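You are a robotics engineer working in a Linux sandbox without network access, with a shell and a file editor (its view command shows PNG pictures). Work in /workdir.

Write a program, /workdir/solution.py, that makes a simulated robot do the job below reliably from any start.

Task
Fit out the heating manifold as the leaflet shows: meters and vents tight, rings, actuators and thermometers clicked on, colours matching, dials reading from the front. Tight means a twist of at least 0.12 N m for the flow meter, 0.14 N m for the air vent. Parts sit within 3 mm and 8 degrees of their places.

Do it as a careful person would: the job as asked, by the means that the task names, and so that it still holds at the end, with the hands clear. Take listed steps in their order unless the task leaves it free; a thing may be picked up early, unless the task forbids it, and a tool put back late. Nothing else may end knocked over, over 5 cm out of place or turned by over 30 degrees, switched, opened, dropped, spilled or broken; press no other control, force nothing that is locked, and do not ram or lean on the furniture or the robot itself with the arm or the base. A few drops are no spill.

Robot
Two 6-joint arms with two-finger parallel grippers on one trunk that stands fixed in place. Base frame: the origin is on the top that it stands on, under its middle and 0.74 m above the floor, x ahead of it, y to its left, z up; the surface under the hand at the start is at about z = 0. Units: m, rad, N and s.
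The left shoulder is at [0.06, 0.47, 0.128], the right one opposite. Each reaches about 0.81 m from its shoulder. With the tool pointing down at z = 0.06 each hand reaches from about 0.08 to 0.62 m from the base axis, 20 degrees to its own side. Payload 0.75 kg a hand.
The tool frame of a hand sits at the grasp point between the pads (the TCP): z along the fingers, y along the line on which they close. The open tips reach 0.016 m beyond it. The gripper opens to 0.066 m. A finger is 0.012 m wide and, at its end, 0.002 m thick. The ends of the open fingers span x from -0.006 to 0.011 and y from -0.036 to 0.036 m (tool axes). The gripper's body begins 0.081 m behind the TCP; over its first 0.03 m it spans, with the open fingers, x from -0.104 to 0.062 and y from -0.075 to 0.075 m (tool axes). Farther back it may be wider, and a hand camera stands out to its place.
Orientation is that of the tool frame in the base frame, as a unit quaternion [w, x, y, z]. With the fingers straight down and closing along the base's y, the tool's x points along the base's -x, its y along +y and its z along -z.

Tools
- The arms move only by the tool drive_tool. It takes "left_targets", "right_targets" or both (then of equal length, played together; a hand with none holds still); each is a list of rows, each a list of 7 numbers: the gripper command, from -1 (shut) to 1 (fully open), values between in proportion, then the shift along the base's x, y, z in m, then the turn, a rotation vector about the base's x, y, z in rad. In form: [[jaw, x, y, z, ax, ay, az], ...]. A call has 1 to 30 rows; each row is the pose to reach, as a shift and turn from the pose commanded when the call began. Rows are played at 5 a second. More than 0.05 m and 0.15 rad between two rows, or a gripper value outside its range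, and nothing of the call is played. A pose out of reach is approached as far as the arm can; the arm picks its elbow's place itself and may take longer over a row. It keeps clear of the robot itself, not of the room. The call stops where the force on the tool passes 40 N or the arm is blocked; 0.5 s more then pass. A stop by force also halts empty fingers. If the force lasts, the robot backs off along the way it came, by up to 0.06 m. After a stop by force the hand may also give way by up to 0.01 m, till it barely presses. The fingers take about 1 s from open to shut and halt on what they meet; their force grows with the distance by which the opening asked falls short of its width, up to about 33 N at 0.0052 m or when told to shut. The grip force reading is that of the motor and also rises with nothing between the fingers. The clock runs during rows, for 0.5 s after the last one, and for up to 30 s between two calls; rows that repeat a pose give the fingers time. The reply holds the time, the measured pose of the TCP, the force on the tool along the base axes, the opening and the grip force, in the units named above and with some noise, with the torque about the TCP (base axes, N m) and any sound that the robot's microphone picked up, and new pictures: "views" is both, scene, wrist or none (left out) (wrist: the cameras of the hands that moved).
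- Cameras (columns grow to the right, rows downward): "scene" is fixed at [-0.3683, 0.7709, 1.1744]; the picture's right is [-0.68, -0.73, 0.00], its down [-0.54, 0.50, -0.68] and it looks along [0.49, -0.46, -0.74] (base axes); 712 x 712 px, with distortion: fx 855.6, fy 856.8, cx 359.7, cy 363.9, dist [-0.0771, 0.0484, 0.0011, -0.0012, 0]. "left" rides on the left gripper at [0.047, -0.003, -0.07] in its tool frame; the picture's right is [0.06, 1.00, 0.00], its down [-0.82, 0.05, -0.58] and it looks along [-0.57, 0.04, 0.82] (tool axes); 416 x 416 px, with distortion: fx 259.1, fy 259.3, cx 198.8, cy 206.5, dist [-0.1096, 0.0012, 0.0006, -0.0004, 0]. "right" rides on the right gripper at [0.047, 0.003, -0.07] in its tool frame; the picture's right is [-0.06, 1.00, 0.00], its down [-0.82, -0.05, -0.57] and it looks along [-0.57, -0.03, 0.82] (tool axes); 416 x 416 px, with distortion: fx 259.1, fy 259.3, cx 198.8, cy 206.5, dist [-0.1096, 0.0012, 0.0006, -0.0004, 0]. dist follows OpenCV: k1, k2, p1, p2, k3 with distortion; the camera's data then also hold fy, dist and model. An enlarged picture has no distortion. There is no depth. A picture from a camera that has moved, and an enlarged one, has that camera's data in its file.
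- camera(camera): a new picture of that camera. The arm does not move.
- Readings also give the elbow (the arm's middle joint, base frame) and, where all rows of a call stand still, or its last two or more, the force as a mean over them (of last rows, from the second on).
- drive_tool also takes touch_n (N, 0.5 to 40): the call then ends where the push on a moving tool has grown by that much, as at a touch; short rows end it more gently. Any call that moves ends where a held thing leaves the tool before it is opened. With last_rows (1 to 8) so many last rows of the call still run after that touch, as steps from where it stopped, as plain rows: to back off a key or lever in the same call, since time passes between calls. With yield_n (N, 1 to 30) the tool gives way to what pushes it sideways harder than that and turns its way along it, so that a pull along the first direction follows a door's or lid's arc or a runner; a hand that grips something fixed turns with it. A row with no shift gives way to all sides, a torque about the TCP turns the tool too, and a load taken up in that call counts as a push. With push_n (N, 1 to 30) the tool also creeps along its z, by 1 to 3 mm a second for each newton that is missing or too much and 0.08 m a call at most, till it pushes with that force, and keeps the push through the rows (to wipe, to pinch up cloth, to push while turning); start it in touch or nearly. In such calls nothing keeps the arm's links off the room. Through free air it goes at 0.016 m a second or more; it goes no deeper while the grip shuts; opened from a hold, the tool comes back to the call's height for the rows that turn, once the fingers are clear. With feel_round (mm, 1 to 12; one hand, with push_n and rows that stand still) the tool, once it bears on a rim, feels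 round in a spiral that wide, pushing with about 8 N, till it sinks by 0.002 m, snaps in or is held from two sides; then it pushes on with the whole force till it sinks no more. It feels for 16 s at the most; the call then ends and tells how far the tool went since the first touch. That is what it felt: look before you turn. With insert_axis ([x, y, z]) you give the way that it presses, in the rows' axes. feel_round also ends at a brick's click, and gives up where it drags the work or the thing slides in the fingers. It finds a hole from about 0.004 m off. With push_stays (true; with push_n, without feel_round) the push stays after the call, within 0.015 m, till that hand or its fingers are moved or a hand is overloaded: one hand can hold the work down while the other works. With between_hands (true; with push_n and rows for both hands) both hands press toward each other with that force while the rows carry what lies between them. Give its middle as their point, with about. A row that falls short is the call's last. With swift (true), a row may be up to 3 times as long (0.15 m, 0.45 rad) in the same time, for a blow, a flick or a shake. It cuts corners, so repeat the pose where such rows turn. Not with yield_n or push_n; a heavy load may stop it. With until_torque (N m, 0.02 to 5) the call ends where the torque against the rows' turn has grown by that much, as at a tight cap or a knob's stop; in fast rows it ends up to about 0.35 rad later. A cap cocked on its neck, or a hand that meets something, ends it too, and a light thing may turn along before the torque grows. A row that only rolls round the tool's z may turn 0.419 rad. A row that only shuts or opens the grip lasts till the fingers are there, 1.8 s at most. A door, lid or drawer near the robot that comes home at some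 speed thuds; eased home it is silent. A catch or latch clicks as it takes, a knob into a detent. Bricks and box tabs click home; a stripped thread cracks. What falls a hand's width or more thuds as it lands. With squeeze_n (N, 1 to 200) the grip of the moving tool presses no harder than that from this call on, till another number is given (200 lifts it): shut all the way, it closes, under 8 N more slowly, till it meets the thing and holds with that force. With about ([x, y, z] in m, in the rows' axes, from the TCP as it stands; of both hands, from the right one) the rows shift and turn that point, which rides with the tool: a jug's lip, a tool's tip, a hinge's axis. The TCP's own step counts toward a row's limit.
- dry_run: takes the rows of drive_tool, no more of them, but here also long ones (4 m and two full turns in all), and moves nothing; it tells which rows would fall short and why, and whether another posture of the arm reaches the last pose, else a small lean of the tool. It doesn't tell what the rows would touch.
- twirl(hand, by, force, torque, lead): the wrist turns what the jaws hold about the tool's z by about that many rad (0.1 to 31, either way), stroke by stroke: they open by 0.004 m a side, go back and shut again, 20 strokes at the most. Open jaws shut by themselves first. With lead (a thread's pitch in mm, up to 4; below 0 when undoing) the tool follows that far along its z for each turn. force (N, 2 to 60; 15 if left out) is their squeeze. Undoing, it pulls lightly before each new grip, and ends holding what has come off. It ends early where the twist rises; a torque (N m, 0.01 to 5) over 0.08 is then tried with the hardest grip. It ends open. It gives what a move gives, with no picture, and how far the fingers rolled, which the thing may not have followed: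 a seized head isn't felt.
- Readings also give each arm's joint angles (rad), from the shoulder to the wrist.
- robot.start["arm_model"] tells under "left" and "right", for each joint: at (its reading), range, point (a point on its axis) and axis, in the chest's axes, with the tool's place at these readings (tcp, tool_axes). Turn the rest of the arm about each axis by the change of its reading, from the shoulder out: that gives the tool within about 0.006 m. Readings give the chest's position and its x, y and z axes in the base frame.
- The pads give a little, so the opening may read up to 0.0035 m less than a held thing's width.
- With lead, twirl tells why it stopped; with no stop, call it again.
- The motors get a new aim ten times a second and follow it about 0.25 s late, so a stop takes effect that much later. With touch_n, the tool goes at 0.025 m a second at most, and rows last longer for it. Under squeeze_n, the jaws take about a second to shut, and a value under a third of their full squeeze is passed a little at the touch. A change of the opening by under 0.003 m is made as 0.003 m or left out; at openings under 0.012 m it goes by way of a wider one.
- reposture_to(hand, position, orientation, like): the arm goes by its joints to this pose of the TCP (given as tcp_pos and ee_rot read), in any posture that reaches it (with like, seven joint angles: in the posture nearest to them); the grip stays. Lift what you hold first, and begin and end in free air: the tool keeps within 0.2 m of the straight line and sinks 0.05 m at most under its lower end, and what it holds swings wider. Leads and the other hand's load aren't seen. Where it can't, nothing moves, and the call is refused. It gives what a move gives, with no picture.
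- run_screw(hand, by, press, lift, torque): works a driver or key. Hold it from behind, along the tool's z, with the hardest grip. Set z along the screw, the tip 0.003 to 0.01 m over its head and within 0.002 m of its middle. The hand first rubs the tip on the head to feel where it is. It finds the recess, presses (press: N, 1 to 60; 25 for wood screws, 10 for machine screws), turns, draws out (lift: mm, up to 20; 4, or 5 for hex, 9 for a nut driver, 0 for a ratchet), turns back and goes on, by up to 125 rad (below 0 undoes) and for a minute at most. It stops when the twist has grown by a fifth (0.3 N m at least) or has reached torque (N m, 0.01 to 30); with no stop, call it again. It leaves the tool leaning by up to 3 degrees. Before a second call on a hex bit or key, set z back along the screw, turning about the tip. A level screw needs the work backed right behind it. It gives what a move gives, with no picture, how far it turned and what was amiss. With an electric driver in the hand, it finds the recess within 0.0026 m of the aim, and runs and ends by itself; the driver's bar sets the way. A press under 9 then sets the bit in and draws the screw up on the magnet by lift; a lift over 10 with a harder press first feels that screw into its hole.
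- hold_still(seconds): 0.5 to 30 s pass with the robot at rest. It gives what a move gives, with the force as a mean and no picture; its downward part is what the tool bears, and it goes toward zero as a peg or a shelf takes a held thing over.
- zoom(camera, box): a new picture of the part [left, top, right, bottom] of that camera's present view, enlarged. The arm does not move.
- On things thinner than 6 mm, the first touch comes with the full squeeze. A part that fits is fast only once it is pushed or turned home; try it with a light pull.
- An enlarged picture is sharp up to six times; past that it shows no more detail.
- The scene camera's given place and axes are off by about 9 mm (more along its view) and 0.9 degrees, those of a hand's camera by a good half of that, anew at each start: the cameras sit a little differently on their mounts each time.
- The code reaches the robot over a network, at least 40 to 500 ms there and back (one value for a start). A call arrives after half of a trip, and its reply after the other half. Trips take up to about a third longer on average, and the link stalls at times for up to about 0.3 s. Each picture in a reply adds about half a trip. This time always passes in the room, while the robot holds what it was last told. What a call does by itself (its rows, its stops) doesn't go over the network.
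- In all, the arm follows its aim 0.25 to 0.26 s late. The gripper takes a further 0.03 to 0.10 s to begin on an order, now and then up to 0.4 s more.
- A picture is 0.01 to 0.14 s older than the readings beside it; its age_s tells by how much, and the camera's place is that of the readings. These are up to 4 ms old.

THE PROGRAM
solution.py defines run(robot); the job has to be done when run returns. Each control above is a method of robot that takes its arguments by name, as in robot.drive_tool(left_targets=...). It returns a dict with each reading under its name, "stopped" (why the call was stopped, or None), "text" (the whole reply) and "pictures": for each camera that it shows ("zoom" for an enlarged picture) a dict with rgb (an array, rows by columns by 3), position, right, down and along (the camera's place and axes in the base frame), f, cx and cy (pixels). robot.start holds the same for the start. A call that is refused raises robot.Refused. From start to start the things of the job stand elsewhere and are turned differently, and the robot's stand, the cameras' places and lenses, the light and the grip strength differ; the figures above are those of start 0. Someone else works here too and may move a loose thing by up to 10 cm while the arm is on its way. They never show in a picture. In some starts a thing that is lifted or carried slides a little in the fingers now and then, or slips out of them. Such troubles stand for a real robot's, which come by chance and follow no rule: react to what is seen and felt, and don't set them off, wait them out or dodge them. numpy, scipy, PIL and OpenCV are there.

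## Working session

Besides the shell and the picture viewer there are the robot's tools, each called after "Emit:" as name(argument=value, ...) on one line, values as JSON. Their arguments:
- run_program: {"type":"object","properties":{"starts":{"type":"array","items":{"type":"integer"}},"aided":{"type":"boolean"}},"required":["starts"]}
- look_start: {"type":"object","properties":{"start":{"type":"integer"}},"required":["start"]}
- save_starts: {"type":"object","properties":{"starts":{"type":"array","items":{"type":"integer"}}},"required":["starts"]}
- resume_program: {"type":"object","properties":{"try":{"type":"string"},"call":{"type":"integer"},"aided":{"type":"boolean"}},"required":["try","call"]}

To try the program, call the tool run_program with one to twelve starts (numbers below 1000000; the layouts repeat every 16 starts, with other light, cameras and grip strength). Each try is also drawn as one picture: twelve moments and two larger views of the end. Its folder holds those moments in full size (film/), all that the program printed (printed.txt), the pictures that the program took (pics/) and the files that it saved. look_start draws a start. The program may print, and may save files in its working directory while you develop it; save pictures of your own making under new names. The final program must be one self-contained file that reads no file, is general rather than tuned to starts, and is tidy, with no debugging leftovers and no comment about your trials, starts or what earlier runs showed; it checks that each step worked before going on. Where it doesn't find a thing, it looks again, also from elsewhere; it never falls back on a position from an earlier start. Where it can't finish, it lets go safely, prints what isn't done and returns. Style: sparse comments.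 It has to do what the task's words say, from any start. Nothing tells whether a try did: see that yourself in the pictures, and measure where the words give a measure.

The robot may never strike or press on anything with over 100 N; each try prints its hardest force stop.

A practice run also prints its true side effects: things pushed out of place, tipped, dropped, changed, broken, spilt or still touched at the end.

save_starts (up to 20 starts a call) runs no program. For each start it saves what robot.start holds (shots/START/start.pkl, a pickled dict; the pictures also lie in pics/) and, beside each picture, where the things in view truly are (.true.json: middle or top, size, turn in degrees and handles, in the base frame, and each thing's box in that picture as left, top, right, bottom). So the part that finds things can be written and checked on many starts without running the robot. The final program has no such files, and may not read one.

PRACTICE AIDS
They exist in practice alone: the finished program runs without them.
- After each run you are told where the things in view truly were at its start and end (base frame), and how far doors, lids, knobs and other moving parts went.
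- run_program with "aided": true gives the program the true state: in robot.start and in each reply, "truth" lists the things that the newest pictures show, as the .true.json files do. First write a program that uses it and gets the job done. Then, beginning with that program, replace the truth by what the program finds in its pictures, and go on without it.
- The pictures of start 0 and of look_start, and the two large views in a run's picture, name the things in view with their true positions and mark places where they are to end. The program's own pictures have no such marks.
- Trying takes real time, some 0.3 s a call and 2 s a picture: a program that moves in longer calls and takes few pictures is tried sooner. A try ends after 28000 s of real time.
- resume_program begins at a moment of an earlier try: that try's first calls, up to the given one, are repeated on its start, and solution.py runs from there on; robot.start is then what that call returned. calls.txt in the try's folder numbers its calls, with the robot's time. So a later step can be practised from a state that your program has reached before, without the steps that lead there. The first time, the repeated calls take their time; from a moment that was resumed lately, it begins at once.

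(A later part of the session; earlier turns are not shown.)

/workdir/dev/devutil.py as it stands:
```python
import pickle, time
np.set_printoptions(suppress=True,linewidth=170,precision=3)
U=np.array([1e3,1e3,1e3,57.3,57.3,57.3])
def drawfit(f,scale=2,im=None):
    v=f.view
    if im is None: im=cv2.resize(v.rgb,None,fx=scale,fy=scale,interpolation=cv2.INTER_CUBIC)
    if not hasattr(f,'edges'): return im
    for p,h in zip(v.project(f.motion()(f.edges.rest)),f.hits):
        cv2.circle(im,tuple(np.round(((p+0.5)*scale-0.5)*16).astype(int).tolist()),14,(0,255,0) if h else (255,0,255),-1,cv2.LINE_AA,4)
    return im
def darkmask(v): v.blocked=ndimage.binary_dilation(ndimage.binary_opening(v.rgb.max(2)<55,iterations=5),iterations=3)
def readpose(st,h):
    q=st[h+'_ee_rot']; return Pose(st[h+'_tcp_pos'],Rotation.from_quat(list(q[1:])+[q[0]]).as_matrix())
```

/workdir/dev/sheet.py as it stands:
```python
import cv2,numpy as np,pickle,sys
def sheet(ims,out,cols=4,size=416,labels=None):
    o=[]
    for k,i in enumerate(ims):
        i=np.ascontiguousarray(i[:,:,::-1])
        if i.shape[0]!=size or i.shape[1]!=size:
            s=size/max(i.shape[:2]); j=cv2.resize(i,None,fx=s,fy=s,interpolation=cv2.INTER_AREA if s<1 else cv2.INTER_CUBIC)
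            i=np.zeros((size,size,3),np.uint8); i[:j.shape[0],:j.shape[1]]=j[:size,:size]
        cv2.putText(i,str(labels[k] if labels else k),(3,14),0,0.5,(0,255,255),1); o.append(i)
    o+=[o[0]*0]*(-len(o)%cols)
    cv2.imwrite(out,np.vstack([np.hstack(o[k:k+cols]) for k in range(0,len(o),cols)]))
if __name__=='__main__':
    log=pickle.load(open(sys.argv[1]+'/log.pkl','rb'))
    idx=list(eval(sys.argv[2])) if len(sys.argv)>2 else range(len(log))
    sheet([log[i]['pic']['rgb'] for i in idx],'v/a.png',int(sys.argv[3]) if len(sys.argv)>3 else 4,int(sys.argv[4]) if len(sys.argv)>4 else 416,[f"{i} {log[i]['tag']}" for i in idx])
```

```bash
cd /workdir && cat src/a_geom.py src/b_fit.py
```

```text
import re

import numpy as np
import cv2
from scipy import ndimage
from scipy.spatial import ConvexHull
from scipy.spatial.transform import Rotation

MM = 0.001
EX, EY, EZ = np.eye(3)
DOWN = np.diag([-1.0, 1.0, -1.0])


# ---------------------------------------------------------------- geometry

def rot(v):
    return cv2.Rodrigues(np.array(v, float))[0]


def rotvec(R):
    return Rotation.from_matrix(R).as_rotvec()


def norm(v):
    return float(np.linalg.norm(v))


def unit(v):
    return np.asarray(v, float) / max(norm(v), 1e-12)


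def wrap(a):
    return (a + np.pi) % (2 * np.pi) - np.pi


def swing(a, b):
    """The smallest rotation vector that turns direction a into b."""
    axis = np.cross(a, b)
    return unit(axis) * np.arctan2(norm(axis), np.dot(a, b))


class Pose:
    def __init__(self, p=(0, 0, 0), R=None):
        self.p = np.array(p, float)
        self.R = np.eye(3) if R is None else np.array(R, float)

    def __mul__(self, other):
        return Pose(self(other.p), self.R @ other.R)

    def __call__(self, points):
        return np.asarray(points, float) @ self.R.T + self.p

    def inv(self):
        return Pose(-self.p @ self.R, self.R.T)

    def moved(self, shift, turn=(0, 0, 0)):
        return Pose(self.p + shift, rot(turn) @ self.R)

    def minus(self, other):
        return np.r_[self.p - other.p, rotvec(self.R @ other.R.T)]

    @property
    def axis(self):
        return self.R[:, 2]

    @property
    def yaw(self):
        return float(np.arctan2(self.R[1, 0], self.R[0, 0]))


class View:
    """A picture with its lens and the pose of its camera."""

    def __init__(self, picture):
        u, _, v = np.linalg.svd(np.array([picture[k] for k in ("right", "down", "along")], float).T)
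        self.given = self.pose = Pose(picture["position"], u @ v)
        self.f = np.array([picture["f"], picture.get("fy", picture["f"])], float)
        self.c = np.array([picture["cx"], picture["cy"]], float)
        self.dist = np.array(picture.get("dist", [0] * 5), float)
        self.rgb = np.asarray(picture["rgb"])
        self.image = self.rgb.astype(np.float32)
        self.size = np.array(self.rgb.shape[1::-1])
        self.blocked = np.zeros(self.rgb.shape[:2], bool)

    def pixel(self, local):
        depth = np.maximum(local[..., 2], 1e-4)
        x, y = local[..., 0] / depth, local[..., 1] / depth
        r = np.minimum(x * x + y * y, 2.5)
        k1, k2, p1, p2, k3 = self.dist
        g = 1 + r * (k1 + r * (k2 + r * k3))
        return np.stack([x * g + 2 * p1 * x * y + p2 * (r + 2 * x * x),
                         y * g + p1 * (r + 2 * y * y) + 2 * p2 * x * y], -1) * self.f + self.c

    def project(self, points):
        return self.pixel((np.asarray(points, float) - self.pose.p) @ self.pose.R)

    def rays(self, uv):
        uv = np.asarray(uv, float)
        local = np.concatenate([(uv - self.c) / self.f, np.ones(uv.shape[:-1] + (1,))], -1)
        for _ in range(12 if self.dist.any() else 0):
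            local[..., :2] += 1.15 * (uv - self.pixel(local)) / self.f
        return local @ self.pose.R.T / np.linalg.norm(local, axis=-1, keepdims=True)

    def on_level(self, uv, z):
        d = self.rays(uv)
        return self.pose.p + d * ((z - self.pose.p[2]) / np.minimum(d[..., 2], -1e-3))[..., None]

    def inside(self, uv, margin=0):
        return np.all((uv >= margin) & (uv <= self.size - 1 - margin), -1)

    def free(self, uv, margin=2):
        ij = np.clip(np.round(uv).astype(int), 0, self.size - 1)
        return self.inside(uv, margin) & ~self.blocked[ij[..., 1], ij[..., 0]]

    def sample(self, uv, image=None):
        image = self.image if image is None else image
        flat = uv.reshape(-1, 2)
        at = [flat[:, 1], flat[:, 0]]
        planes = [ndimage.map_coordinates(image[..., k], at, order=1, mode="nearest")
                  for k in range(image.shape[2])]
        return np.stack(planes, -1).reshape(uv.shape[:-1] + (-1,))


# ---------------------------------------------------------------- solids

class Lathe:
    """A turned solid; its profile is a chain of (radius, height) in mm."""

    def __init__(self, stuff, profile, at=(0, 0)):
        self.stuff = STUFF.index(stuff)
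        self.profile = np.array(profile, float) * MM
        self.at = np.array([at[0], at[1], 0]) * MM
        low, high = self.profile[:, 1].min(), self.profile[:, 1].max()
        self.middle = self.at + EZ * (low + high) / 2
        self.radius = np.hypot(self.profile[:, 0].max(), (high - low) / 2)

    def cast(self, eye, d):
        o = eye - self.at
        best = np.full(len(d), np.inf)
        dd, od, oo = d[:, 0] ** 2 + d[:, 1] ** 2, d[:, :2] @ o[:2], o[:2] @ o[:2]
        for (r0, z0), (r1, z1) in zip(self.profile, self.profile[1:]):
            if abs(z1 - z0) < 1e-9:
                t = (z0 - o[2]) / d[:, 2]
                rr = oo + t * (2 * od + t * dd)
                best = np.where((t > 0) & (t < best) & ((rr - r0 * r0) * (rr - r1 * r1) <= 0), t, best)
                continue
            k = (r1 - r0) / (z1 - z0)
            r = r0 + k * (o[2] - z0)
            a, b = dd - (k * d[:, 2]) ** 2, od - r * k * d[:, 2]
            root = np.sqrt(b * b - a * (oo - r * r))
            for t in ((-b - root) / a, (-b + root) / a):
                z = o[2] + t * d[:, 2]
                best = np.where((t > 0) & (t < best) & ((z - z0) * (z - z1) <= 0), t, best)
        return best

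    def curves(self, eye, spacing):
        for r, z in self.profile:
            if r > 0:
                a = np.linspace(0, 2 * np.pi, int(2 * np.pi * r / spacing) + 6, endpoint=False)
                c, s = np.cos(a), np.sin(a)
                yield self.at + np.c_[r * c, r * s, z + 0 * a], np.c_[-s, c, 0 * a]
        o = eye - self.at
        for (r0, z0), (r1, z1) in zip(self.profile, self.profile[1:]):
            if abs(z1 - z0) > 1.5 * spacing:
                cos = (r0 + (r1 - r0) / (z1 - z0) * (o[2] - z0)) / max(np.hypot(o[0], o[1]), 1e-9)
                if abs(cos) < 1:
                    for a in np.arctan2(o[1], o[0]) + np.array([-1, 1]) * np.arccos(cos):
                        out = np.array([np.cos(a), np.sin(a), 0])
                        yield segment(self.at + r0 * out + z0 * EZ, self.at + r1 * out + z1 * EZ, spacing)


class Hull:
    """The convex hull of some corners (mm); without edges it only hides other things."""

    def __init__(self, stuff, corners, edges=True):
        self.stuff = STUFF.index(stuff)
        self.corners = np.array(corners, float) * MM
        hull = ConvexHull(self.corners)
        self.planes = np.unique(hull.equations.round(9), axis=0)
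        self.edges = sorted({tuple(np.sort(np.delete(hull.simplices[a], k)))
                             for a, around in enumerate(hull.neighbors) for k, b in enumerate(around)
                             if edges and hull.equations[a, :3] @ hull.equations[b, :3] < 0.9999})
        self.middle = self.corners.mean(0)
        self.radius = np.linalg.norm(self.corners - self.middle, axis=1).max()

    def cast(self, eye, d):
        rate = d @ self.planes[:, :3].T
        t = -(self.planes[:, :3] @ eye + self.planes[:, 3]) / rate
        enter, leave = np.where(rate < 0, t, -np.inf).max(1), np.where(rate > 0, t, np.inf).min(1)
        return np.where((enter <= leave) & (enter > 0), enter, np.inf)

    def curves(self, eye, spacing):
        for a, b in self.edges:
            if norm(self.corners[a] - self.corners[b]) > spacing:
                yield segment(self.corners[a], self.corners[b], spacing)


def segment(a, b, spacing):
    n = int(norm(b - a) / spacing + 0.37) + 1
    return a + np.outer((np.arange(n) + 0.5) / n, b - a), np.tile(unit(b - a), (n, 1))


def prism(stuff, outline, low, high, edges=True, order=(0, 1, 2)):
    corners = np.array([(a, b, z) for a, b in outline for z in (low, high)])
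    return Hull(stuff, corners[:, order], edges)


def box(stuff, x0, x1, y0, y1, z0, z1, edges=True):
    return prism(stuff, [(x0, y0), (x1, y0), (x1, y1), (x0, y1)], z0, z1, edges)


def polygon(radius, sides, at=(0, 0), phase=0.0):
    a = phase + 2 * np.pi * np.arange(sides) / sides
    return np.c_[np.cos(a), np.sin(a)] * radius + at


def cast(bodies, eye, rays):
    """Distance to the first surface along each ray, its stuff and its body (-1: the table)."""
    with np.errstate(all="ignore"):
        depth = np.full(len(rays), 9.0)
        stuff = np.full(len(rays), STUFF.index("wood"))
        owner = np.full(len(rays), -1)
        for index, (solids, pose) in enumerate(bodies):
            o, d = pose.inv()(eye), rays @ pose.R
            for solid in solids:
                to = solid.middle - o
                near = np.flatnonzero((d @ to) ** 2 >= to @ to - solid.radius ** 2)
                if len(near):
                    t = solid.cast(o, d[near])
                    first = t < depth[near]
                    near = near[first]
                    depth[near], stuff[near], owner[near] = t[first], solid.stuff, index
    return depth, stuff, owner


# ---------------------------------------------------------------- fitting solids to pictures

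# Usual colour of each stuff, and the spread of its log brightness, red/green and green/blue.
COLOURS = {
    "wood": ((108, 76, 53), (0.30, 0.05, 0.08)),
    "plate": ((180, 174, 166), (0.28, 0.04, 0.05)),
    "steel": ((125, 115, 105), (0.45, 0.06, 0.10)),
    "brass": ((125, 90, 36), (0.45, 0.08, 0.16)),
    "black": ((25, 23, 22), (0.35, 0.06, 0.08)),
    "red": ((165, 38, 35), (0.30, 0.18, 0.11)),
    "blue": ((55, 95, 160), (0.30, 0.14, 0.12)),
    "yellow": ((200, 172, 55), (0.25, 0.05, 0.25)),
    "green": ((55, 125, 68), (0.30, 0.20, 0.16)),
    "orange": ((205, 110, 48), (0.25, 0.13, 0.22)),
    "purple": ((98, 62, 135), (0.28, 0.12, 0.20)),
    "white": ((172, 163, 150), (0.28, 0.04, 0.05)),
    "grey": ((108, 106, 103), (0.40, 0.04, 0.05)),
    "tray": ((150, 113, 63), (0.22, 0.05, 0.08)),
    "glass": ((112, 101, 90), (0.35, 0.07, 0.09)),
    "dial": ((235, 232, 230), (0.12, 0.04, 0.04)),
    "wine": ((60, 9, 9), (0.55, 0.40, 0.10)),
    "bronze": ((100, 56, 14), (0.35, 0.12, 0.25)),
}
STUFF = list(COLOURS)


def features(rgb):
    log = np.log(np.asarray(rgb, np.float32) + 10)
    return np.stack([log.mean(-1), log[..., 0] - log[..., 1], log[..., 1] - log[..., 2]], -1)


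MEAN = features([colour for colour, _ in COLOURS.values()])
SPREAD = np.array([spread for _, spread in COLOURS.values()])


class Outline:
    """The points where the chosen bodies show a clean edge between two stuffs."""

    def __init__(self, view, bodies, chosen, step=3.0, gap=2.0, margin=3):
        eye = view.pose.p
        points, tangents, source = [], [], []
        for k in chosen:
            solids, pose = bodies[k]
            local = pose.inv()(eye)
            for solid in solids:
                spacing = step * norm(local - solid.middle) / view.f[0]
                for p, t in solid.curves(local, spacing):
                    points.append(pose(p))
                    tangents.append(t @ pose.R.T)
                    source.append(np.full(len(p), k))
        points, tangents, source = map(np.concatenate, (points, tangents, source))
        uv = view.project(points)
        along = view.project(points + 1e-5 * tangents) - uv
        length = np.linalg.norm(along, axis=1)
        normal = np.c_[along[:, 1], -along[:, 0]] / np.maximum(length, 1e-12)[:, None]
        ahead = (points - eye) @ view.pose.axis > 0.5 * np.linalg.norm(points - eye, axis=1)
        keep = np.flatnonzero(ahead & (length > 1e-9) & (view.free(uv, margin) if margin > 0
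                                                         else view.inside(uv, margin)))

        def both_sides(width):
            probes = np.r_[uv[keep] - width * normal[keep], uv[keep] + width * normal[keep]]
            return [a.reshape(2, -1) for a in cast(bodies, eye, view.rays(probes))]

        depth, stuff, _ = both_sides(0.08)
        miss = np.abs(depth.min(0) - np.linalg.norm(points[keep] - eye, axis=1))
        good = (stuff[0] != stuff[1]) & (miss < 0.002 + 0.01 * depth.min(0))
        keep, stuff = keep[good], stuff[:, good]
        change = MEAN[stuff[1]] - MEAN[stuff[0]]
        weight = change / (SPREAD[stuff[0]] ** 2 + SPREAD[stuff[1]] ** 2)
        contrast = np.sum(weight * change, 1)
        good = (both_sides(gap)[1] == stuff).all(0) & (contrast > 3)
        keep = keep[good]
        self.points, self.normal, self.source = points[keep], normal[keep], source[keep]
        self.stuff = stuff[:, good]
        self.weight = weight[good] / contrast[good, None]

    def __len__(self):
        return len(self.points)

    def measure(self, view, uv, reach):
        """How far along its normal each edge lies in the picture, and how strong it is (1: as expected)."""
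        s = np.arange(-int(2 * reach) - 5, int(2 * reach) + 6) / 2
        rgb = view.sample(uv[:, None] + s[None, :, None] * self.normal[:, None])
        level = ndimage.gaussian_filter1d(np.einsum("nsk,nk->ns", features(rgb), self.weight), 1.0, axis=1)
        rise = level[:, 8:-2] - level[:, 2:-8]
        best = (np.minimum(rise, 0.9) + 0.1 * rise - 0.2 * (s[5:-5] / reach) ** 2).argmax(1)
        row = np.arange(len(best))
        window = rgb[row[:, None], best[:, None] + np.arange(11)]
        before = window[:, :2].mean(1)
        change = window[:, -2:].mean(1) - before
        share = np.einsum("nsk,nk->ns", window - before[:, None], change)
        share = np.clip(share / np.maximum((change ** 2).sum(1), 1)[:, None], 0, 1)
        return s[best + 5] + (0.5 - share[:, 1:-1].mean(1)) * 4.5, rise[row, best]


class Fit:
    """Moves some bodies together, about a pivot, until their outline lies on the picture's edges.

    freedom has one row (shift, turn) for each way in which they may move, one sigma long.
    """

    def __init__(self, view, bodies, chosen, pivot, freedom, step=3.0):
        self.view, self.bodies, self.chosen, self.step = view, bodies, list(chosen), step
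        self.pivot, self.freedom = np.array(pivot, float), np.array(freedom, float)
        self.x = np.zeros(len(self.freedom))
        self.covariance = np.eye(len(self.x))
        self.count, self.share = 0, 0.0

    def motion(self, x=None):
        twist = (self.x if x is None else x) @ self.freedom
        R = rot(twist[3:])
        return Pose(self.pivot + twist[:3] - R @ self.pivot, R)

    def outline(self, step, **options):
        move = self.motion()
        bodies = [(solids, move * pose if k in self.chosen else pose)
                  for k, (solids, pose) in enumerate(self.bodies)]
        edges = Outline(self.view, bodies, self.chosen, step, **options)
        edges.rest = move.inv()(edges.points)
        return edges

    def flow(self, edges):
        uv = self.view.project(self.motion()(edges.rest))
        return uv, np.stack([(self.view.project(self.motion(self.x + 1e-4 * e)(edges.rest)) - uv) / 1e-4
                             for e in np.eye(len(self.x))], -1)

    def search(self, widths=(7, 4), tries=2500):
        """Random search through the freedom, for a start that is many pixels off."""
        rng = np.random.default_rng(0)
        edges = self.outline(self.step * 1.5, margin=-15)
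        if len(edges) < 8:
            return self
        some = rng.permutation(len(edges))[:260]
        uv, flow = (a[some] for a in self.flow(edges))
        normal, weight = edges.normal[some], edges.weight[some].astype(np.float32)
        metric = np.einsum("nik,nil->kl", flow, flow) / len(uv)
        trials = rng.normal(size=(tries, len(self.x))) * 1.3 - self.x
        trials[0] = 0
        size = self.view.size
        for width in widths:
            blurred = features(cv2.GaussianBlur(self.view.image, (0, 0), width / 2.5))
            jitter = np.linalg.cholesky(np.linalg.inv(metric * len(self.x) / width ** 2 + 4 * np.eye(len(self.x))))
            for _ in range(2):
                at = uv + np.einsum("nik,tk->tni", flow, trials)
                rise, seen = 0, True
                for side in (-1, 1):
                    ij = np.round(at + side * 0.55 * width * normal).astype(np.int32)
                    u, v = np.clip(ij[..., 0], 0, size[0] - 1), np.clip(ij[..., 1], 0, size[1] - 1)
                    seen = seen & (u == ij[..., 0]) & (v == ij[..., 1]) & ~self.view.blocked[v, u]
                    rise = rise + side * np.einsum("tnk,nk->tn", blurred[v, u], weight)
                score = np.where(seen, np.clip(rise, -0.6, 0.6), 0.08).mean(1)
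                score -= 0.004 * np.sum((trials + self.x) ** 2, 1)
                top = trials[np.argsort(-score)[:20]]
                children = np.repeat(top, max(tries // 80, 4), 0)
                trials = np.r_[top, children + rng.normal(size=children.shape) @ jitter.T * 0.8]
        self.x = self.x + top[0]
        return self

    def refine(self, reaches=(4, 2.5, 1.5)):
        edges = None
        for reach in reaches:
            if edges is None or drift > 0.7:
                edges, drift = self.outline(self.step), 0.0
            self.count, self.share = 0, 0.0
            if len(edges) < 8:
                return self
            uv, flow = self.flow(edges)
            offset, strength = edges.measure(self.view, uv, reach)
            slope = np.einsum("nik,ni->nk", flow, edges.normal)
            trust = np.clip((strength - 0.15) / 0.25, 0, 1)
            change = np.zeros(len(self.x))
            for k in range(8):
                scale = max(reach * 0.7 ** k, 0.3 * reach, 0.55)
                weight = trust / (1 + ((offset - slope @ change) / scale) ** 2) ** 2 / 0.8 ** 2
                normal = slope.T @ (slope * weight[:, None]) + np.eye(len(self.x))
                change = np.linalg.solve(normal, slope.T @ (weight * offset) - self.x)
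            self.x = self.x + change
            drift += np.abs(slope @ change).mean()
            self.edges, self.covariance = edges, np.linalg.inv(normal)
            self.hits = (strength > 0.22) & (np.abs(offset - slope @ change) < 0.9)
            self.count, self.share = int(self.hits.sum()), float(self.hits.mean())
        return self


def freedom(shift, turn=(0, 0, 0), frame=None):
    """Rows of a Fit's freedom from the sigmas along and about the axes of a frame."""
    frame = np.eye(3) if frame is None else frame
    sigmas = np.r_[np.broadcast_to(shift, 3), np.broadcast_to(turn, 3)]
    return (np.kron(np.eye(2), frame.T) * sigmas[:, None])[sigmas > 0]
```

```bash
cd /workdir && cat src/c_models.py src/d_arm.py
```

```text
# ---------------------------------------------------------------- the things (sizes in mm)

ROW = 42.5
STATIONS = (82.5, 27.5, -27.5, -82.5)
WELL_Y, VENT_Y = 140, -138
ROOMS = ("yellow", "green", "orange", "purple")


def manifold_solids(rooms=ROOMS):
    """Origin on the table between the bars; x towards the supply bar, y towards the ball valves."""
    solids = [box("plate", -97.5, 77.5, -179.8, 210.2, 0, 4)]
    for y, colour in zip(STATIONS, rooms):
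        solids += [
            box(colour, -94.3, -76.6, y - 22.9, y + 22.9, 4, 4.2),
            Lathe("brass", [(12.1, 58), (12.1, 69.3), (11.3, 70.1), (0, 70.1)], (ROW, y)),
            prism("brass", polygon(16.3, 6, (-ROW, y)), 58, 61),
            Lathe("brass", [(12.9, 61), (12.9, 72.3), (11.4, 73.8), (5, 73.8), (5, 78), (1.5, 79),
                            (1.5, 84), (0, 84)], (-ROW, y))]
        solids += [prism("brass", polygon(10.2, 6, (x, y)), 8.5, 25) for x in (-ROW, ROW)]
    for x, colour in ((-ROW, "blue"), (ROW, "red")):
        section = [(x + a * u, 41.5 + b * v) for a in (-1, 1) for b in (-1, 1)
                   for u, v in ((17.5, 14.5), (15.5, 16.5))]
        solids += [
            prism("steel", section, -159, 164, False, (0, 2, 1)),
            Lathe("brass", [(11.4, 58), (11.4, 69.2), (10.6, 70), (0, 70)], (x, VENT_Y)),
            Lathe("brass", [(8.6, 58), (8.6, 81.8), (8, 82.4), (0, 82.4)], (x, WELL_Y)),
            box(colour, x - 19.3, x + 19.3, 181.6, 192.9, 65.5, 70.9),
            prism("brass", polygon(14.2, 6, (x, 42.3)), -167.7, -159, order=(0, 2, 1)),
            prism("brass", polygon(14.6, 8, (x, 42.3)), 164, 204.8, order=(0, 2, 1))]
        solids += [box("black", x - 19.3, x + 19.3, y - 7, y + 7, 4, 25) for y in (-111.2, 113)]
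    return solids


TRAY = [box("tray", -55, 55, -105, 105, 0, 28)]
EASEL = [prism("plate", [(0, 2), (3, 1), (151, 257), (148, 258)], -210, 210, order=(0, 2, 1)),
         box("plate", 0, 192, -210, 210, 0, 2)]


class Kind:
    """A sort of part, upright on its origin. The fingertips take it at a height where it has some width."""

    def __init__(self, name, solids, radius, height, grip, width):
        self.name, self.family, self.solids = name, name.split()[-1], solids
        self.radius, self.height, self.grip, self.width = np.array([radius, height, grip, width]) * MM


METER = Kind("flow meter", [Lathe("bronze", [(0, 0), (7.5, 0), (7.5, 10)]),
                            Lathe("black", [(7.5, 10), (12.3, 10), (12.3, 23.8), (6.8, 23.8)]),
                            Lathe("glass", [(6.8, 23.8), (6.8, 62), (4.8, 64), (0, 64)])], 12.5, 64, 14, 25)
VENT = Kind("air vent", [Lathe("bronze", [(0, 0), (7, 0), (7, 10), (11.3, 10), (11.3, 14.7), (13.6, 15.2), (13.6, 48.5)]),
                         Lathe("brass", [(13.6, 48.5), (13.4, 50.5), (4.2, 50.5)]),
                         Lathe("black", [(4.2, 50.5), (4.2, 58), (0, 58)])], 14, 58, 32, 27)
COLLAR = Kind("lock collar", [Lathe("red", [(7.5, 0), (12.2, 0), (12.2, 11.4), (11.6, 12), (7.5, 12)]),
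                              Lathe("wine", [(7.5, 12), (7.5, 0)])], 12.5, 12, 3, 25)
RING = Kind("adapter ring", [Lathe("grey", [(13.4, 0), (17.5, 0), (17.5, 10.7), (16.7, 11.5), (13.4, 11.5)]),
                             Lathe("black", [(13.4, 11.5), (13.4, 0)])], 17.5, 12, 3, 35)
ACTUATORS = {colour: Kind(colour + " actuator", [
    Lathe("white", [(18.5, 0), (21, 0), (21, 42)]), Lathe("black", [(18.5, 0), (18.5, 8), (0, 8)]),
    Lathe(colour, [(21, 42), (21, 46.6), (17.5, 50), (8, 50)]), Lathe("white", [(8, 50), (8, 51.6), (0, 51.6)])],
    21, 52, 30, 42) for colour in ROOMS}
THERMOMETERS = {colour: Kind(colour + " thermometer", [
    Lathe("steel", [(0, 0), (3, 0), (3, 21)]), Lathe("dial", [(17.3, 33.8), (0, 33.8)]),
    Lathe(colour, [(3, 21), (19.4, 21), (19.4, 32.8), (18.4, 33.8), (17.3, 33.8)])], 19.5, 34, 24, 39)
    for colour in ("red", "blue")}


def finger_solids(side):
    """One finger in the tool's axes, measured from its tip's inner face."""
    tip = [(8.7, 0, 16.9), (-1.5, 0, 16.8), (-27.4, 7.15, -55), (18.5, 6.4, -36), (18.9, 24.5, -36),
           (-20.6, 24.5, -36)]
    knuckle = [(x, y, z) for y in (5, 34) for x, z in ((19, -35), (27, -42), (31, -54), (31, -75), (-30, -75),
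                                                        (-29, -55))]
    return [Hull("black", np.array(tip) * (1, side, 1)), Hull("black", np.array(knuckle) * (1, side, 1), False)]


FINGERS = {side: finger_solids(side) for side in (-1, 1)}
TIP = 16.5 * MM


# ---------------------------------------------------------------- the arms

JOINTS = (0, 1, 3, 4, 5, 6)
OPEN = 0.066
# Prior of the calibration: joint offsets, camera mount (shift, turn), base (shift, turn).
CALIBRATION = np.r_[0.015, 0.012, 0.015, 0.055, 0.04, 0.055, [0.005] * 3, [0.007] * 3,
                    0.012, 0.012, 0.005, 0.004, 0.004, 0.008]
BAND = np.array([0.0042, 0.002, 0.003, 0.0015, 0.001, 0.005])
READING_NOISE = np.r_[[0.00025] * 3, [0.0012] * 3]


def floats(values):
    return [float(v) for v in values]


def about(point, v):
    R = rot(v)
    return Pose(point - R @ point, R)


class Chain:
    """Kinematics of one arm as its motors see it."""

    def __init__(self, model, chest):
        self.axes, self.points, whole = [], [], Pose(chest)
        for j in JOINTS:
            axis, point = np.array(model["axis"][j]), np.array(model["point"][j])
            self.axes.append(whole.R @ unit(axis))
            self.points.append(whole(point))
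            whole = whole * about(point, -unit(axis) * model["at"][j])
        self.tool = whole * Pose(model["tcp"], np.array(model["tool_axes"]).T)
        self.tool.R = rot(rotvec(self.tool.R))
        self.limits = np.array([model["range"][j] for j in JOINTS])
        self.shoulder, self.elbow, self.wrist = self.points[1], self.points[2], self.points[4]
        self.upper, self.fore = norm(self.elbow - self.shoulder), norm(self.wrist - self.elbow)
        self.wrist_in_tool = self.tool.inv()(self.wrist)

    def forward(self, q):
        """The tool's pose, and each joint's axis and a point on it."""
        whole, axes, points = Pose(), [], []
        for axis, point, angle in zip(self.axes, self.points, q):
            axes.append(whole.R @ axis)
            points.append(whole(point))
            whole = whole * about(point, axis * angle)
        return whole * self.tool, np.array(axes), np.array(points)

    def pose(self, q):
        return self.forward(q)[0]

    def jacobian(self, q, point=None):
        tool, axes, points = self.forward(q)
        return np.r_[np.cross(axes, (tool.p if point is None else point) - points).T, axes.T]

    def inverse(self, pose, polish=2):
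        """Elbow-up joint angles for a pose, and how far the wrist is from full stretch."""
        def elevation(v):
            return np.arctan2(v[2], v[0])

        to = pose(self.wrist_in_tool) - self.shoulder
        slack = self.upper + self.fore - norm(to)
        span = np.clip(norm(to), 0.05, self.upper + self.fore - 1e-4)
        upper = np.arctan2(to[2], np.hypot(*to[:2])) + np.arccos(
            (self.upper ** 2 + span ** 2 - self.fore ** 2) / (2 * self.upper * span))
        bend = np.arccos((span ** 2 - self.upper ** 2 - self.fore ** 2) / (2 * self.upper * self.fore))
        q = np.zeros(6)
        q[0] = np.arctan2(to[1], to[0]) * self.axes[0][2]
        q[1] = elevation(self.elbow - self.shoulder) - upper
        q[2] = wrap(elevation(self.wrist - self.elbow) - (upper - bend) - q[1])
        rest = self.pose(q).R.T @ pose.R
        roll, pitch = self.tool.R.T @ self.axes[3], self.tool.R.T @ self.axes[4]
        frame = np.c_[roll, pitch, np.cross(roll, pitch)]
        q[3:] = Rotation.from_matrix(frame.T @ rest @ frame).as_euler("XYX")
        q[5] *= np.sign(self.axes[3] @ self.axes[5])
        for _ in range(polish if slack > 0.002 else 0):
            q += np.linalg.lstsq(self.jacobian(q), pose.minus(self.pose(q)), rcond=1e-3)[0]
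        return q, slack


class Arm:
    """An arm that learns from its camera where its hand truly is, and allows for its joints' friction."""

    def __init__(self, robot, name):
        self.robot, self.name = robot, name
        self.chain = Chain(robot.start["arm_model"][name], robot.start["chest position"])
        self.error, self.error_covariance = np.zeros(18), np.diag(CALIBRATION ** 2)
        self.sightings = []
        self.lean = np.zeros(6)
        self.jaw = 1.0
        self.held = None
        self.read(robot.start)
        self.aim = self.reading.R
        self.mount = self.reading.inv() * View(robot.start["pictures"][name]).given

    def read(self, reply):
        w, x, y, z = reply[self.name + "_ee_rot"]
        self.reading = Pose(reply[self.name + "_tcp_pos"], Rotation.from_quat([x, y, z, w]).as_matrix())
        self.q = self.chain.inverse(self.reading)[0]
        self.width = reply[self.name + "_gripper_width"]
        self.force = np.array(reply[self.name + "_ft_force"])
        self.reply = reply
        return reply

    # ---- where the hand truly is

    def base(self):
        return Pose(self.error[12:15]) * about(self.chain.shoulder, self.error[15:])

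    def true_pose(self, q):
        return self.base() * self.chain.pose(q + self.error[:6])

    @property
    def pose(self):
        return self.true_pose(self.q)

    @property
    def true_mount(self):
        return self.mount.moved(self.error[6:9], self.error[9:12])

    def joints_for(self, pose, polish=2):
        q, slack = self.chain.inverse(self.base().inv() * pose, polish)
        return q - self.error[:6], slack

    def reaches(self, pose, spare=0.008):
        q, slack = self.joints_for(pose, 0)
        return slack > spare and np.all((q > self.chain.limits[:, 0] + 0.06) & (q < self.chain.limits[:, 1] - 0.06))

    def within_reach(self, pose, spare=0.015):
        """The pose, with the fingers swung outwards as far as the arm needs to get there."""
        out = unit((pose.p - self.chain.shoulder) * (1, 1, 0))
        for angle in np.arange(0, 1.0, 0.04):
            swung = pose.moved(0, np.cross(out, EZ) * angle)
            if self.joints_for(swung, 0)[1] > spare:
                break
        return swung

    def camera_model(self, q):
        """The camera's pose and its derivative by the calibration; for q None, in the tool's frame."""
        slope = np.zeros((6, 18))
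        if q is None:
            slope[:, 6:12] = np.eye(6)
            return self.true_mount, slope
        tool = self.true_pose(q)
        camera = tool * self.true_mount
        slope[:, :6] = self.chain.jacobian(q + self.error[:6], self.base().inv()(camera.p))
        slope[:, 6:12] = np.kron(np.eye(2), tool.R)
        slope[:, 12:] = np.eye(6)
        slope[:3, 15:] = np.cross(np.eye(3), camera.p - self.chain.shoulder).T
        return camera, slope

    def calibrate(self, q, camera, covariance):
        self.sightings.append((q, camera, np.linalg.inv(covariance)))
        if len(self.sightings) > 50:
            del self.sightings[20]
        for _ in range(4 if len(self.sightings) < 12 else 1):
            normal = np.diag(CALIBRATION ** -2)
            pull = -normal @ self.error
            for q, seen, information in self.sightings:
                expected, slope = self.camera_model(q)
                miss = seen.minus(expected)
                weight = information / (1 + (miss @ information @ miss / 40 if len(self.sightings) > 8 else 0))
                normal = normal + slope.T @ weight @ slope
                pull = pull + slope.T @ weight @ miss
            self.error_covariance = np.linalg.inv(normal)
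            self.error = self.error + self.error_covariance @ pull

    def fingers(self, tool=None):
        tool = self.pose if tool is None else tool
        return [(FINGERS[side], tool * Pose(side * EY * self.width / 2)) for side in (-1, 1)]

    def look(self):
        view = View(self.robot.camera(camera=self.name)["pictures"][self.name])
        self.q = self.chain.inverse(view.given * self.mount.inv())[0]
        view.q = self.q
        view.pose = self.camera_model(view.q)[0]
        return view

    def sight(self, view, bodies, chosen, on_hand=False):
        """Fits bodies of known place, learns from it, and returns how they lie against their believed place."""
        q = None if on_hand else view.q
        view.pose, slope = self.camera_model(q)
        noise = np.diag(READING_NOISE ** 2) * (0.2 if on_hand else 1)
        prior = slope @ self.error_covariance @ slope.T + 9 * noise
        fit = Fit(view, bodies, chosen, view.pose.p, np.linalg.cholesky(prior).T)
        spread = np.sqrt(np.trace(prior[:3, :3])) / 0.15 + np.sqrt(np.trace(prior[3:, 3:]))
        if spread > 0.03:
            fit.search((12, 8, 4) if spread > 0.06 else (5,), 4000 if spread > 0.06 else 600)
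        fit.refine((4, 3, 2, 1.5) if spread > 0.03 else (3, 1.5, 1.5))
        seen = fit.motion().inv() * view.pose
        good = fit.count > (40 if on_hand else 90) and fit.share > 0.5
        if good:
            information = np.linalg.inv(fit.covariance) - 0.999 * np.eye(6)
            unbiased = np.linalg.solve(information, np.linalg.solve(fit.covariance, fit.x))
            covariance = fit.freedom.T @ np.linalg.inv(information) @ fit.freedom
            self.calibrate(q, fit.motion(unbiased).inv() * view.pose, 3 * covariance + noise)
        view.pose = self.camera_model(view.q)[0]
        return view.pose * seen.inv() if good else None

    # ---- moving

    def lag(self, q, lean):
        """How far the joints' aim lies beyond where they come to rest."""
        _, axes, points = self.chain.forward(q)
        lever = np.cross(axes, points[5] - points)[:, 2]
        return lean * (BAND + np.abs(lever) * (0, 0.018, 0.012, 0, 0, 0)) + lever * (0, 0.035, 0.03, 0, 0, 0)

    def send(self, rows, **options):
        rows = [[self.jaw] + floats(row) for row in rows]
        stopped = self.read(self.robot.drive_tool(**{self.name + "_targets": rows}, **options))["stopped"] or ""
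        last = re.search(r"in row (\d+)", stopped)
        if "measured one" in stopped:
            self.aim = self.reading.R
            sag = self.lag(self.q, 0)
            self.lean = np.clip(-sag / (self.lag(self.q, 1) - sag), -1, 1)
        else:
            self.aim = rot(rows[min(int(last[1]), len(rows)) - 1 if last else -1][4:]) @ self.aim
        return stopped

    def play(self, aims, jaw=None, **options):
        """Sends the rows for a list of joint aims, the first of which is the present one."""
        self.jaw = self.jaw if jaw is None else float(np.clip(jaw, -1, 1))
        miss = rotvec(self.aim @ self.chain.pose(aims[0]).R.T)
        offset = np.r_[0, 0, 0, np.linalg.lstsq(self.chain.jacobian(aims[0])[3:, 3:], miss, rcond=0.05)[0]]
        poses, stopped = [self.chain.pose(q + offset) for q in aims], ""
        while len(poses) > 1 and not stopped:
            rows = []
            for pose in poses[1:31]:
                row = pose.minus(poses[0])
                if rows and norm(row[3:]) > 2.6:
                    break
                rows.append(row)
            poses = poses[len(rows):]
            stopped = self.send(rows, **options)
        return stopped

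    def roll(self, to, **options):
        """Turns the last joint alone."""
        by = self.q[5] - to
        count = int(abs(by) / 0.41) + 1
        self.lean[5] = -np.sign(by)
        return self.send([np.r_[0, 0, 0, self.aim[:, 2] * by * (k + 1) / count] for k in range(count)], **options)

    def start(self, pose):
        """Goes to a pose given outright, so that the way in which the tool is told to point is known."""
        q = self.joints_for(pose)[0]
        aim = self.chain.pose(q + self.lag(q, 0))
        x, y, z, w = Rotation.from_matrix(aim.R).as_quat()
        self.read(self.robot.reposture_to(hand=self.name, position=floats(aim.p), orientation=floats([w, x, y, z]),
                                          like=floats(np.insert(q, 2, 0))))
        self.aim, self.lean = aim.R, np.zeros(6)

    def follow(self, corners, speed=0.04, jaw=None, **options):
        """Goes straight from corner to corner (true poses), easing out at the end."""
        start = self.q
        way = [start]
        for corner in corners:
            begin, end = self.true_pose(way[-1]), self.joints_for(corner)[0]
            spin = corner.axis * (end[5] - way[-1][5]) * np.sign(self.chain.axes[5] @ self.chain.tool.axis)
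            first, count = way[-1], int(max(norm(corner.p - begin.p) / 0.01, norm(spin) / 0.1,
                                            norm(corner.axis - begin.axis) / 0.03)) + 1
            for t in np.arange(1, count) / count:
                bent = Pose(begin.p + t * (corner.p - begin.p), rot(t * swing(begin.axis, corner.axis)) @ begin.R)
                q = self.joints_for(bent, 0)[0]
                q[5] = first[5] + t * (end[5] - first[5])
                way.append(q)
            way.append(end)
        way = np.array(way)
        steps = [self.chain.pose(b).minus(self.chain.pose(a)) for a, b in zip(way, way[1:])]
        cost = np.r_[0, np.cumsum([max(norm(s[:3]) / speed, norm(s[3:]) / 0.125, 1e-6) for s in steps])]
        marks, rate = [cost[-1]], 0.1
        while marks[-1] > 1e-9:
            marks.append(max(marks[-1] - min(rate, 0.35 + 0.5 * marks[-1]), 0))
            rate = min(2 * rate, 1)
        stops = np.array([np.interp(marks[::-1], cost, way[:, j]) for j in range(6)]).T
        lean, aims = self.lean.copy(), [start + self.lag(start, self.lean)]
        for before, q in zip(stops, stops[1:]):
            lean = np.clip(lean + (q - before) / 0.001, -1, 1)
            aims.append(q + self.lag(q, lean))
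        self.lean = lean
        return self.play(aims, jaw, **options)

    def nudge(self, goal, jaw=None, **options):
        """A short move in which each joint that has to turn is taken through its dead band."""
        start, lean = self.q, self.lean
        wanted = self.joints_for(goal)[0] - start
        turns = np.abs(wanted) > (0.0005, 0.0006, 0.0007, 0.0015, 0.0015, 0.006)
        wanted = wanted * turns
        new = np.where(turns, np.sign(wanted), lean)
        step = self.chain.jacobian(start) @ wanted
        count = int(max(norm(step[:3]) / 0.006, norm(step[3:]) / 0.05)) + 1
        aims = [start + self.lag(start, lean)]
        aims += [start + t * wanted + self.lag(start + t * wanted, new) for t in np.arange(1, count + 1) / count]
        self.lean = new
        return self.play(aims + aims[-1:], jaw, **options)

    def settle(self, goal, point=None, tolerance=0.0005, tries=5):
        """Nudges until a point that rides with the tool (given in its frame) is where the goal puts it."""
        point = np.zeros(3) if point is None else point
        for _ in range(tries):
            miss = (goal(point) - self.pose(point)) * (1, 1, 0.5)
            if norm(miss) < tolerance and norm(goal.minus(self.pose)[3:]) < 0.012:
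                return True
            self.nudge(goal)
        return norm((goal(point) - self.pose(point)) * (1, 1, 0.5)) < 2 * tolerance

    def grip(self, width=None, **options):
        """Opens to a width, or shuts."""
        return self.play([self.q] * 3, -1 if width is None else 2 * width / OPEN - 1, **options)

    def rest(self, seconds=0.5):
        return self.read(self.robot.hold_still(seconds=seconds))


def hand_pose(p, yaw, tilt=0.0):
    """Fingers down; yaw is the way the camera looks, and tilt swings the fingers that way."""
    return Pose(p, rot(EZ * yaw) @ rot(-EY * tilt) @ DOWN)
```

```bash
cd /workdir && cat src/f_job.py dev/harness.py exp/lib1.py build.py
```

```text
class Job:
    def __init__(self, robot):
        self.robot = robot
        self.arms = {name: Arm(robot, name) for name in ("left", "right")}
        self.manifold = None
        self.solids = manifold_solids()

    def find_manifold(self, view):
        view.blocked = ndimage.binary_dilation(ndimage.binary_opening(view.rgb.max(2) < 55, iterations=5), iterations=3)
        fits = []
        for y in (-0.1, 0.05, 0.2, 0.35):
            pose = Pose([0.32, y, 0])
            fit = Fit(view, [(self.solids, pose)], [0], pose.p, freedom([0.06, 0.06, 0], [0, 0, 0.2]), 4)
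            pose = fit.search((12, 8, 5), 4000).motion() * pose
            fit = Fit(view, [(self.solids, pose)], [0], pose.p, freedom(0.01, [0.015, 0.015, 0.03]))
            fits.append((fit.search((4,), 400).refine().count, fit.motion() * pose))
        count, pose = max(fits, key=lambda fit: fit[0])
        self.manifold = Pose(view.on_level(view.project(pose.p), 0), rot(EZ * pose.yaw))
        return count

    def travel(self, arm, goal, height=0.21):
        def raised(pose):
            return arm.within_reach(Pose([*pose.p[:2], max(pose.p[2], height)], pose.R))
        return arm.follow([raised(arm.pose), raised(goal), goal])

    def learn(self, arm):
        side = np.sign(arm.chain.shoulder[1])
        target = self.manifold([-0.02, 0.06 * side, 0.04])
        out = target - arm.chain.shoulder
        heading = np.arctan2(out[1], out[0])
        for k, (turn, tilt, distance) in enumerate([(0, 0, 0.34), (0.7, -0.1, 0.3), (1.3, -0.35, 0.28), (0, 0.3, 0.36),
                                                    (-0.7, -0.2, 0.28), (-1.3, -0.35, 0.28), (0, -0.3, 0.26)]):
            pose = hand_pose(target, heading + turn, tilt)
            pose.p -= pose.R @ arm.mount([0, -0.25 * distance, distance])
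            pose.p[2] = max(pose.p[2], 0.17)
            flat = (pose.p - arm.chain.shoulder) * (1, 1, 0)
            while not arm.reaches(pose, 0.02) and norm(flat) > 0.3:
                pose.p -= 0.01 * unit(flat)
                flat -= 0.01 * unit(flat)
            arm.follow([pose])
            arm.rest()
            view = arm.look()
            if k < 2:
                arm.sight(view, arm.fingers(Pose()), [0, 1], True)
            before = view.pose
            seen = arm.sight(view, [(self.solids, self.manifold)] + arm.fingers(), [0])
            print(arm.name, k, 'miss', P6(arm.pose.minus(pose)), None if seen is None else P6(before.minus(seen.inv() * view.pose)))

    def park(self, arm):
        side = np.sign(arm.chain.shoulder[1])
        self.travel(arm, hand_pose(arm.chain.shoulder * (1, 1, 0) + (0.27, 0.03 * side, 0.25), 0.1 * side))
import os, sys, io, traceback, copyreg
class Rec:
    """Records every call; keeps pictures as png."""
    def __init__(s,robot,n0=0):
        s._r=robot; s.start=robot.start; s.Refused=robot.Refused; s.n=n0; s.calls=[]; s.t=robot.start.get('t',0); s.truth=robot.start.get('truth'); s.npic=0
    def __getattr__(s,name):
        if name.startswith('_'): raise AttributeError(name)
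        def call(**kw):
            s.n+=1
            try: r=getattr(s._r,name)(**kw)
            except s.Refused as e:
                s.calls.append((s.n,name,kw,('refused',str(e)))); print('   REFUSED',name,e); raise
            s.t=r.get('t',s.t)
            if r.get('truth'): s.truth=r['truth']
            s.calls.append((s.n,name,kw,pack(r))); s.last=r
            for p in (r.get('pictures') or {}).values(): p['call']=s.n; s.npic+=1
            if r.get('stopped') and VERB: print(f'   [{s.n}] stopped:',r['stopped'])
            for l in r['text'].splitlines():
                if 'sound' in l.lower() or 'microphone' in l.lower(): print(f'   [{s.n}]',l[:200])
            return r
        return call
VERB=True
def pack(r):
    r=dict(r)
    if r.get('pictures'):
        r['pictures']={k:{**p,'rgb':cv2.imencode('.png',np.asarray(p['rgb']),[cv2.IMWRITE_PNG_COMPRESSION,1])[1]} for k,p in r['pictures'].items()}
    return r
def unpack(r):
    r=dict(r)
    if r.get('pictures'): r['pictures']={k:{**p,'rgb':cv2.imdecode(p['rgb'],1)} for k,p in r['pictures'].items()}
    return r
class _P(pickle.Pickler):
    def persistent_id(s,o):
        if isinstance(o,Rec) or type(o).__name__=='Replay': return 'robot'
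        if isinstance(o,type) and globals().get(o.__name__) is o: return 'class:'+o.__name__
        return None
def dump(o,f):
    with open(f,'wb') as h: _P(h).dump(o)
def load(f,robot=None):
    class _U(pickle.Unpickler):
        def persistent_load(s,i): return robot if i=='robot' else globals()[i[6:]]
    return _U(open(f,'rb')).load()
def checkpoint(job,tag=''):
    r=job.robot
    for a in job.arms.values(): a.reply={k:v for k,v in a.reply.items() if k not in('pictures','arm_model')}
    dump(job,f'ck_{r.n}.pkl'); print(f'== checkpoint {r.n} {tag} t={r.t:.0f}')
_vinit=View.__init__
def _v2(s,p): _vinit(s,p); s.call=p.get('call',0)
View.__init__=_v2
def devrun(robot,main,ck=None):
    r=Rec(robot,int(ck.split('_')[-1][:-4]) if ck else 0); t=time.time()
    try: main(r,load(ck,r)) if ck else main(r)
    except Exception: traceback.print_exc(file=sys.stdout)
    finally:
        pickle.dump((pack(robot.start),r.calls),open('calls.pkl','wb'))
        print(f'calls {r.n} pics {r.npic} sim {r.t:.0f}s real {time.time()-t:.0f}s cpu {time.process_time():.0f}s')
def P6(d): return np.round(d*U,1)
def mm(p): return np.round(np.asarray(p)*1000,1)
class Thing:
    def __init__(s,kind,pose): s.kind,s.pose=kind,pose
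OV=[]
def ov(f,tag):
    im=drawfit(f,1.5); cv2.putText(im,f'{getattr(f.view,"call",0)} {tag} {f.count} {f.share:.2f}',(3,40),0,0.7,(255,255,0),2); OV.append(im)
def saveov(): 
    if OV: sheet(OV,'ov.png',4,416)
def bodies(job,a,skip=None):
    return [(job.solids,job.manifold),(TRAY,job.tray)]+[(t.kind.solids,t.pose) for t in job.things if t is not skip]+a.fingers()
def refit(job,a,t,shift,turn=0,search=False,v=None,tag=''):
    v=v or a.look()
    f=Fit(v,[(t.kind.solids,t.pose)]+bodies(job,a,t),[0],t.pose([0,0,t.kind.grip]),freedom(shift,[turn,turn,0]),2.5)
    if search: f.search((8,4),800)
    f.refine((4,2.5,1.5,1.5)); t.pose=f.motion()*t.pose; ov(f,tag); print('   refit',tag,f.count,round(f.share,2),P6(f.x@f.freedom)); return v
def st(a,tag=''):
    print(f'[{a.robot.n}] {tag} p',mm(a.pose.p),'tilt',(swing(-EZ,a.pose.axis)*57.3).round(1)[:2],'q5',a.q[5].round(2),'w',mm(a.width),'grip',a.reply[a.name+'_finger_force'],'F',a.force,'T',a.reply[a.name+'_ft_torque'])
def szoom(job,p,r=45,tag=''):
    uv=job.scene.project(p); z=job.robot.zoom(camera='scene',box=[int(uv[0]-r),int(uv[1]-r),int(uv[0]+r),int(uv[1]+r)])['pictures']['zoom']['rgb'].copy()
    cv2.putText(z,f'{job.robot.n} {tag}',(3,60),0,1,(255,255,0),2); OV.append(z)
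def setup0(job):
    L,R=job.arms['left'],job.arms['right']
    job.tray=Pose([.3474,.4602,0],rot(EZ*np.radians(12.2))); T=job.things=[]
    for k in range(4): T.append(Thing(METER,job.tray*Pose([.03,.053*(k-1.5),.018])))
    for k,(kind,z) in enumerate([(THERMOMETERS['blue'],.007),(THERMOMETERS['red'],.007),(VENT,.018),(VENT,.018)]): T.append(Thing(kind,job.tray*Pose([-.03,.053*(k-1.5),z])))
    for p in([.21,.491],[.506,.5],[.073,.188],[.163,.338]): T.append(Thing(COLLAR,Pose(L.base()([*p,0])*(1,1,0))))
    for p in([.129,-.108],[.177,-.246],[.328,-.179],[.25,-.255]): T.append(Thing(RING,Pose(R.base()([*p,0])*(1,1,0))))
    for c,p in(('green',[.405,-.174]),('orange',[.446,-.318]),('purple',[.47,-.181])): T.append(Thing(ACTUATORS[c],Pose(R.base()([*p,0])*(1,1,0))))
    s=View(pickle.load(open('/workdir/shots/0/start.pkl','rb'))['pictures']['scene']); darkmask(s)
    f=Fit(s,[(job.solids,job.manifold)],[0],job.manifold.p,freedom(0.01,[0.015,0.015,0.03])).search((4,),400).refine(); s.pose=f.motion().inv()*s.pose; job.scene=s
def pick(job,a,t,yaw,squeeze=200,tilt=0):
    k=t.kind
    def at(z): 
        g=hand_pose(t.pose([0,0,z]),yaw,tilt); g.p-=g.axis*TIP; return g
    a.jaw=2*(k.width+0.016)/OPEN-1
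    job.travel(a,at(k.height+0.025),0.15); a.rest(); refit(job,a,t,[.004,.004,.001],search=True,tag='hover')
    a.follow([at(k.grip+0.016)]); a.settle(at(k.grip+0.016),tolerance=.001); st(a,'pre'); a.rest(); refit(job,a,t,[.002,.002,.001],tag='pre')
    a.follow([at(k.grip)],0.01); print('   miss',P6(a.pose.minus(at(k.grip)))); a.settle(at(k.grip),tolerance=.0007); print('   miss',P6(a.pose.minus(at(k.grip))))
    a.grip(squeeze_n=squeeze); st(a,'shut'); hold=a.pose.inv()*t.pose
    a.follow([a.pose.moved(EZ*0.035)],0.015); st(a,'lifted'); a.rest()
    t.pose=a.pose*hold; refit(job,a,t,.002,.05,tag='held'); t.hold=a.pose.inv()*t.pose
    print('   hold',mm(t.hold([0,0,k.grip])),(swing(-EZ,t.hold.axis)*57.3).round(1))
def tool_for(t,base,yaw,tilt=0):
    g=hand_pose([0,0,0],yaw,tilt); g=g.moved(0,swing((g*t.hold).axis,EZ)); g.p+=base-(g*t.hold).p; return g
def sight(job,a,t=None):
    a.rest(); v=a.look()
    if t: t.pose=a.pose*t.hold
    b=v.pose; d=a.sight(v,bodies(job,a),[0]); print('   sight',None if d is None else mm(d(a.pose.p)-a.pose.p))
    if t:
        t.pose=a.pose*t.hold; refit(job,a,t,.001,.03,v=v,tag='held'); t.hold=a.pose.inv()*t.pose; print('   hold',mm(t.hold([0,0,t.kind.grip])),(swing(-EZ,t.hold.axis)*57.3).round(1))
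    return d or Pose()
def text(r): print('   |',' | '.join(l for l in r['text'].splitlines() if not l.startswith(('left_','right_','chest','t:'))))
def roll(a,to,rate=0.4,sink=0.0,**kw):
    n=int(abs(to-a.q[5])/rate)+1; q0=a.q+a.lag(a.q,a.lean); ax=a.chain.pose(q0).axis; by=a.q[5]-to
    rows=[[a.jaw]+floats(ax*sink*k/n)+floats(ax*by*k/n) for k in range(1,n+1)]
    for i in range(0,n,30):
        base=np.array(rows[i-1]) if i else np.zeros(7); base[0]=0
        a.read(a.robot.drive_tool(**{a.name+'_targets':[floats(np.array(x)-base) for x in rows[i:i+30]]},**kw))
        if a.reply['stopped']: break
    return a.reply
def profile(a,t,site,step,n,limit=30):
    out=[]
    for k in range(n):
        a.send([np.r_[0,0,-step,0,0,0]]*2); out.append(f'{((a.pose*t.hold).p-site)[2]*1000:.1f}:{a.force[2]:.0f}')
        if a.force[2]>limit or a.reply['stopped']: break
    print('   z:F',' '.join(out)); return k+1
def pulltest(job,a,t,site,sq=2,by=.014):
    g=a.pose; a.grip(squeeze_n=sq); a.send([np.r_[0,0,by*k/4,0,0,0] for k in (1,2,3,4,4)]); st(a,'pull'); print('   rose',mm(a.pose.p-g.p)); a.lean=np.array([0,-1,-1,0,0,0.]); a.rest()
    t.pose=Pose(site+EZ*.004); refit(job,a,t,[.001,.001,.006],search=True,tag='pull'); print('   part at',mm(t.pose.p-site))
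    if t.pose.p[2]-site[2]<.003: a.grip(t.kind.width+.01); a.follow([g],0.004); a.settle(g,tolerance=.001)
    else: t.hold=a.pose.inv()*t.pose
    a.grip(squeeze_n=200)
#!/usr/bin/env python
"""build.py [exp/foo.py] : dev build;  build.py --final : plain concatenation"""
import sys,glob
src=''.join(open(f).read() for f in sorted(glob.glob('/workdir/src/[a-z]_*.py')))
if '--final' not in sys.argv:
    src+='\n\n'+open('/workdir/dev/sheet.py').read().split("if __name__")[0]+open('/workdir/dev/devutil.py').read()+'\n'+open('/workdir/dev/harness.py').read()
    for f in sys.argv[1:]: src+='\n\n'+open(f).read()
compile(src,'solution.py','exec')
open('/workdir/solution.py','w').write(src); print(len(src.splitlines()),'lines')
```

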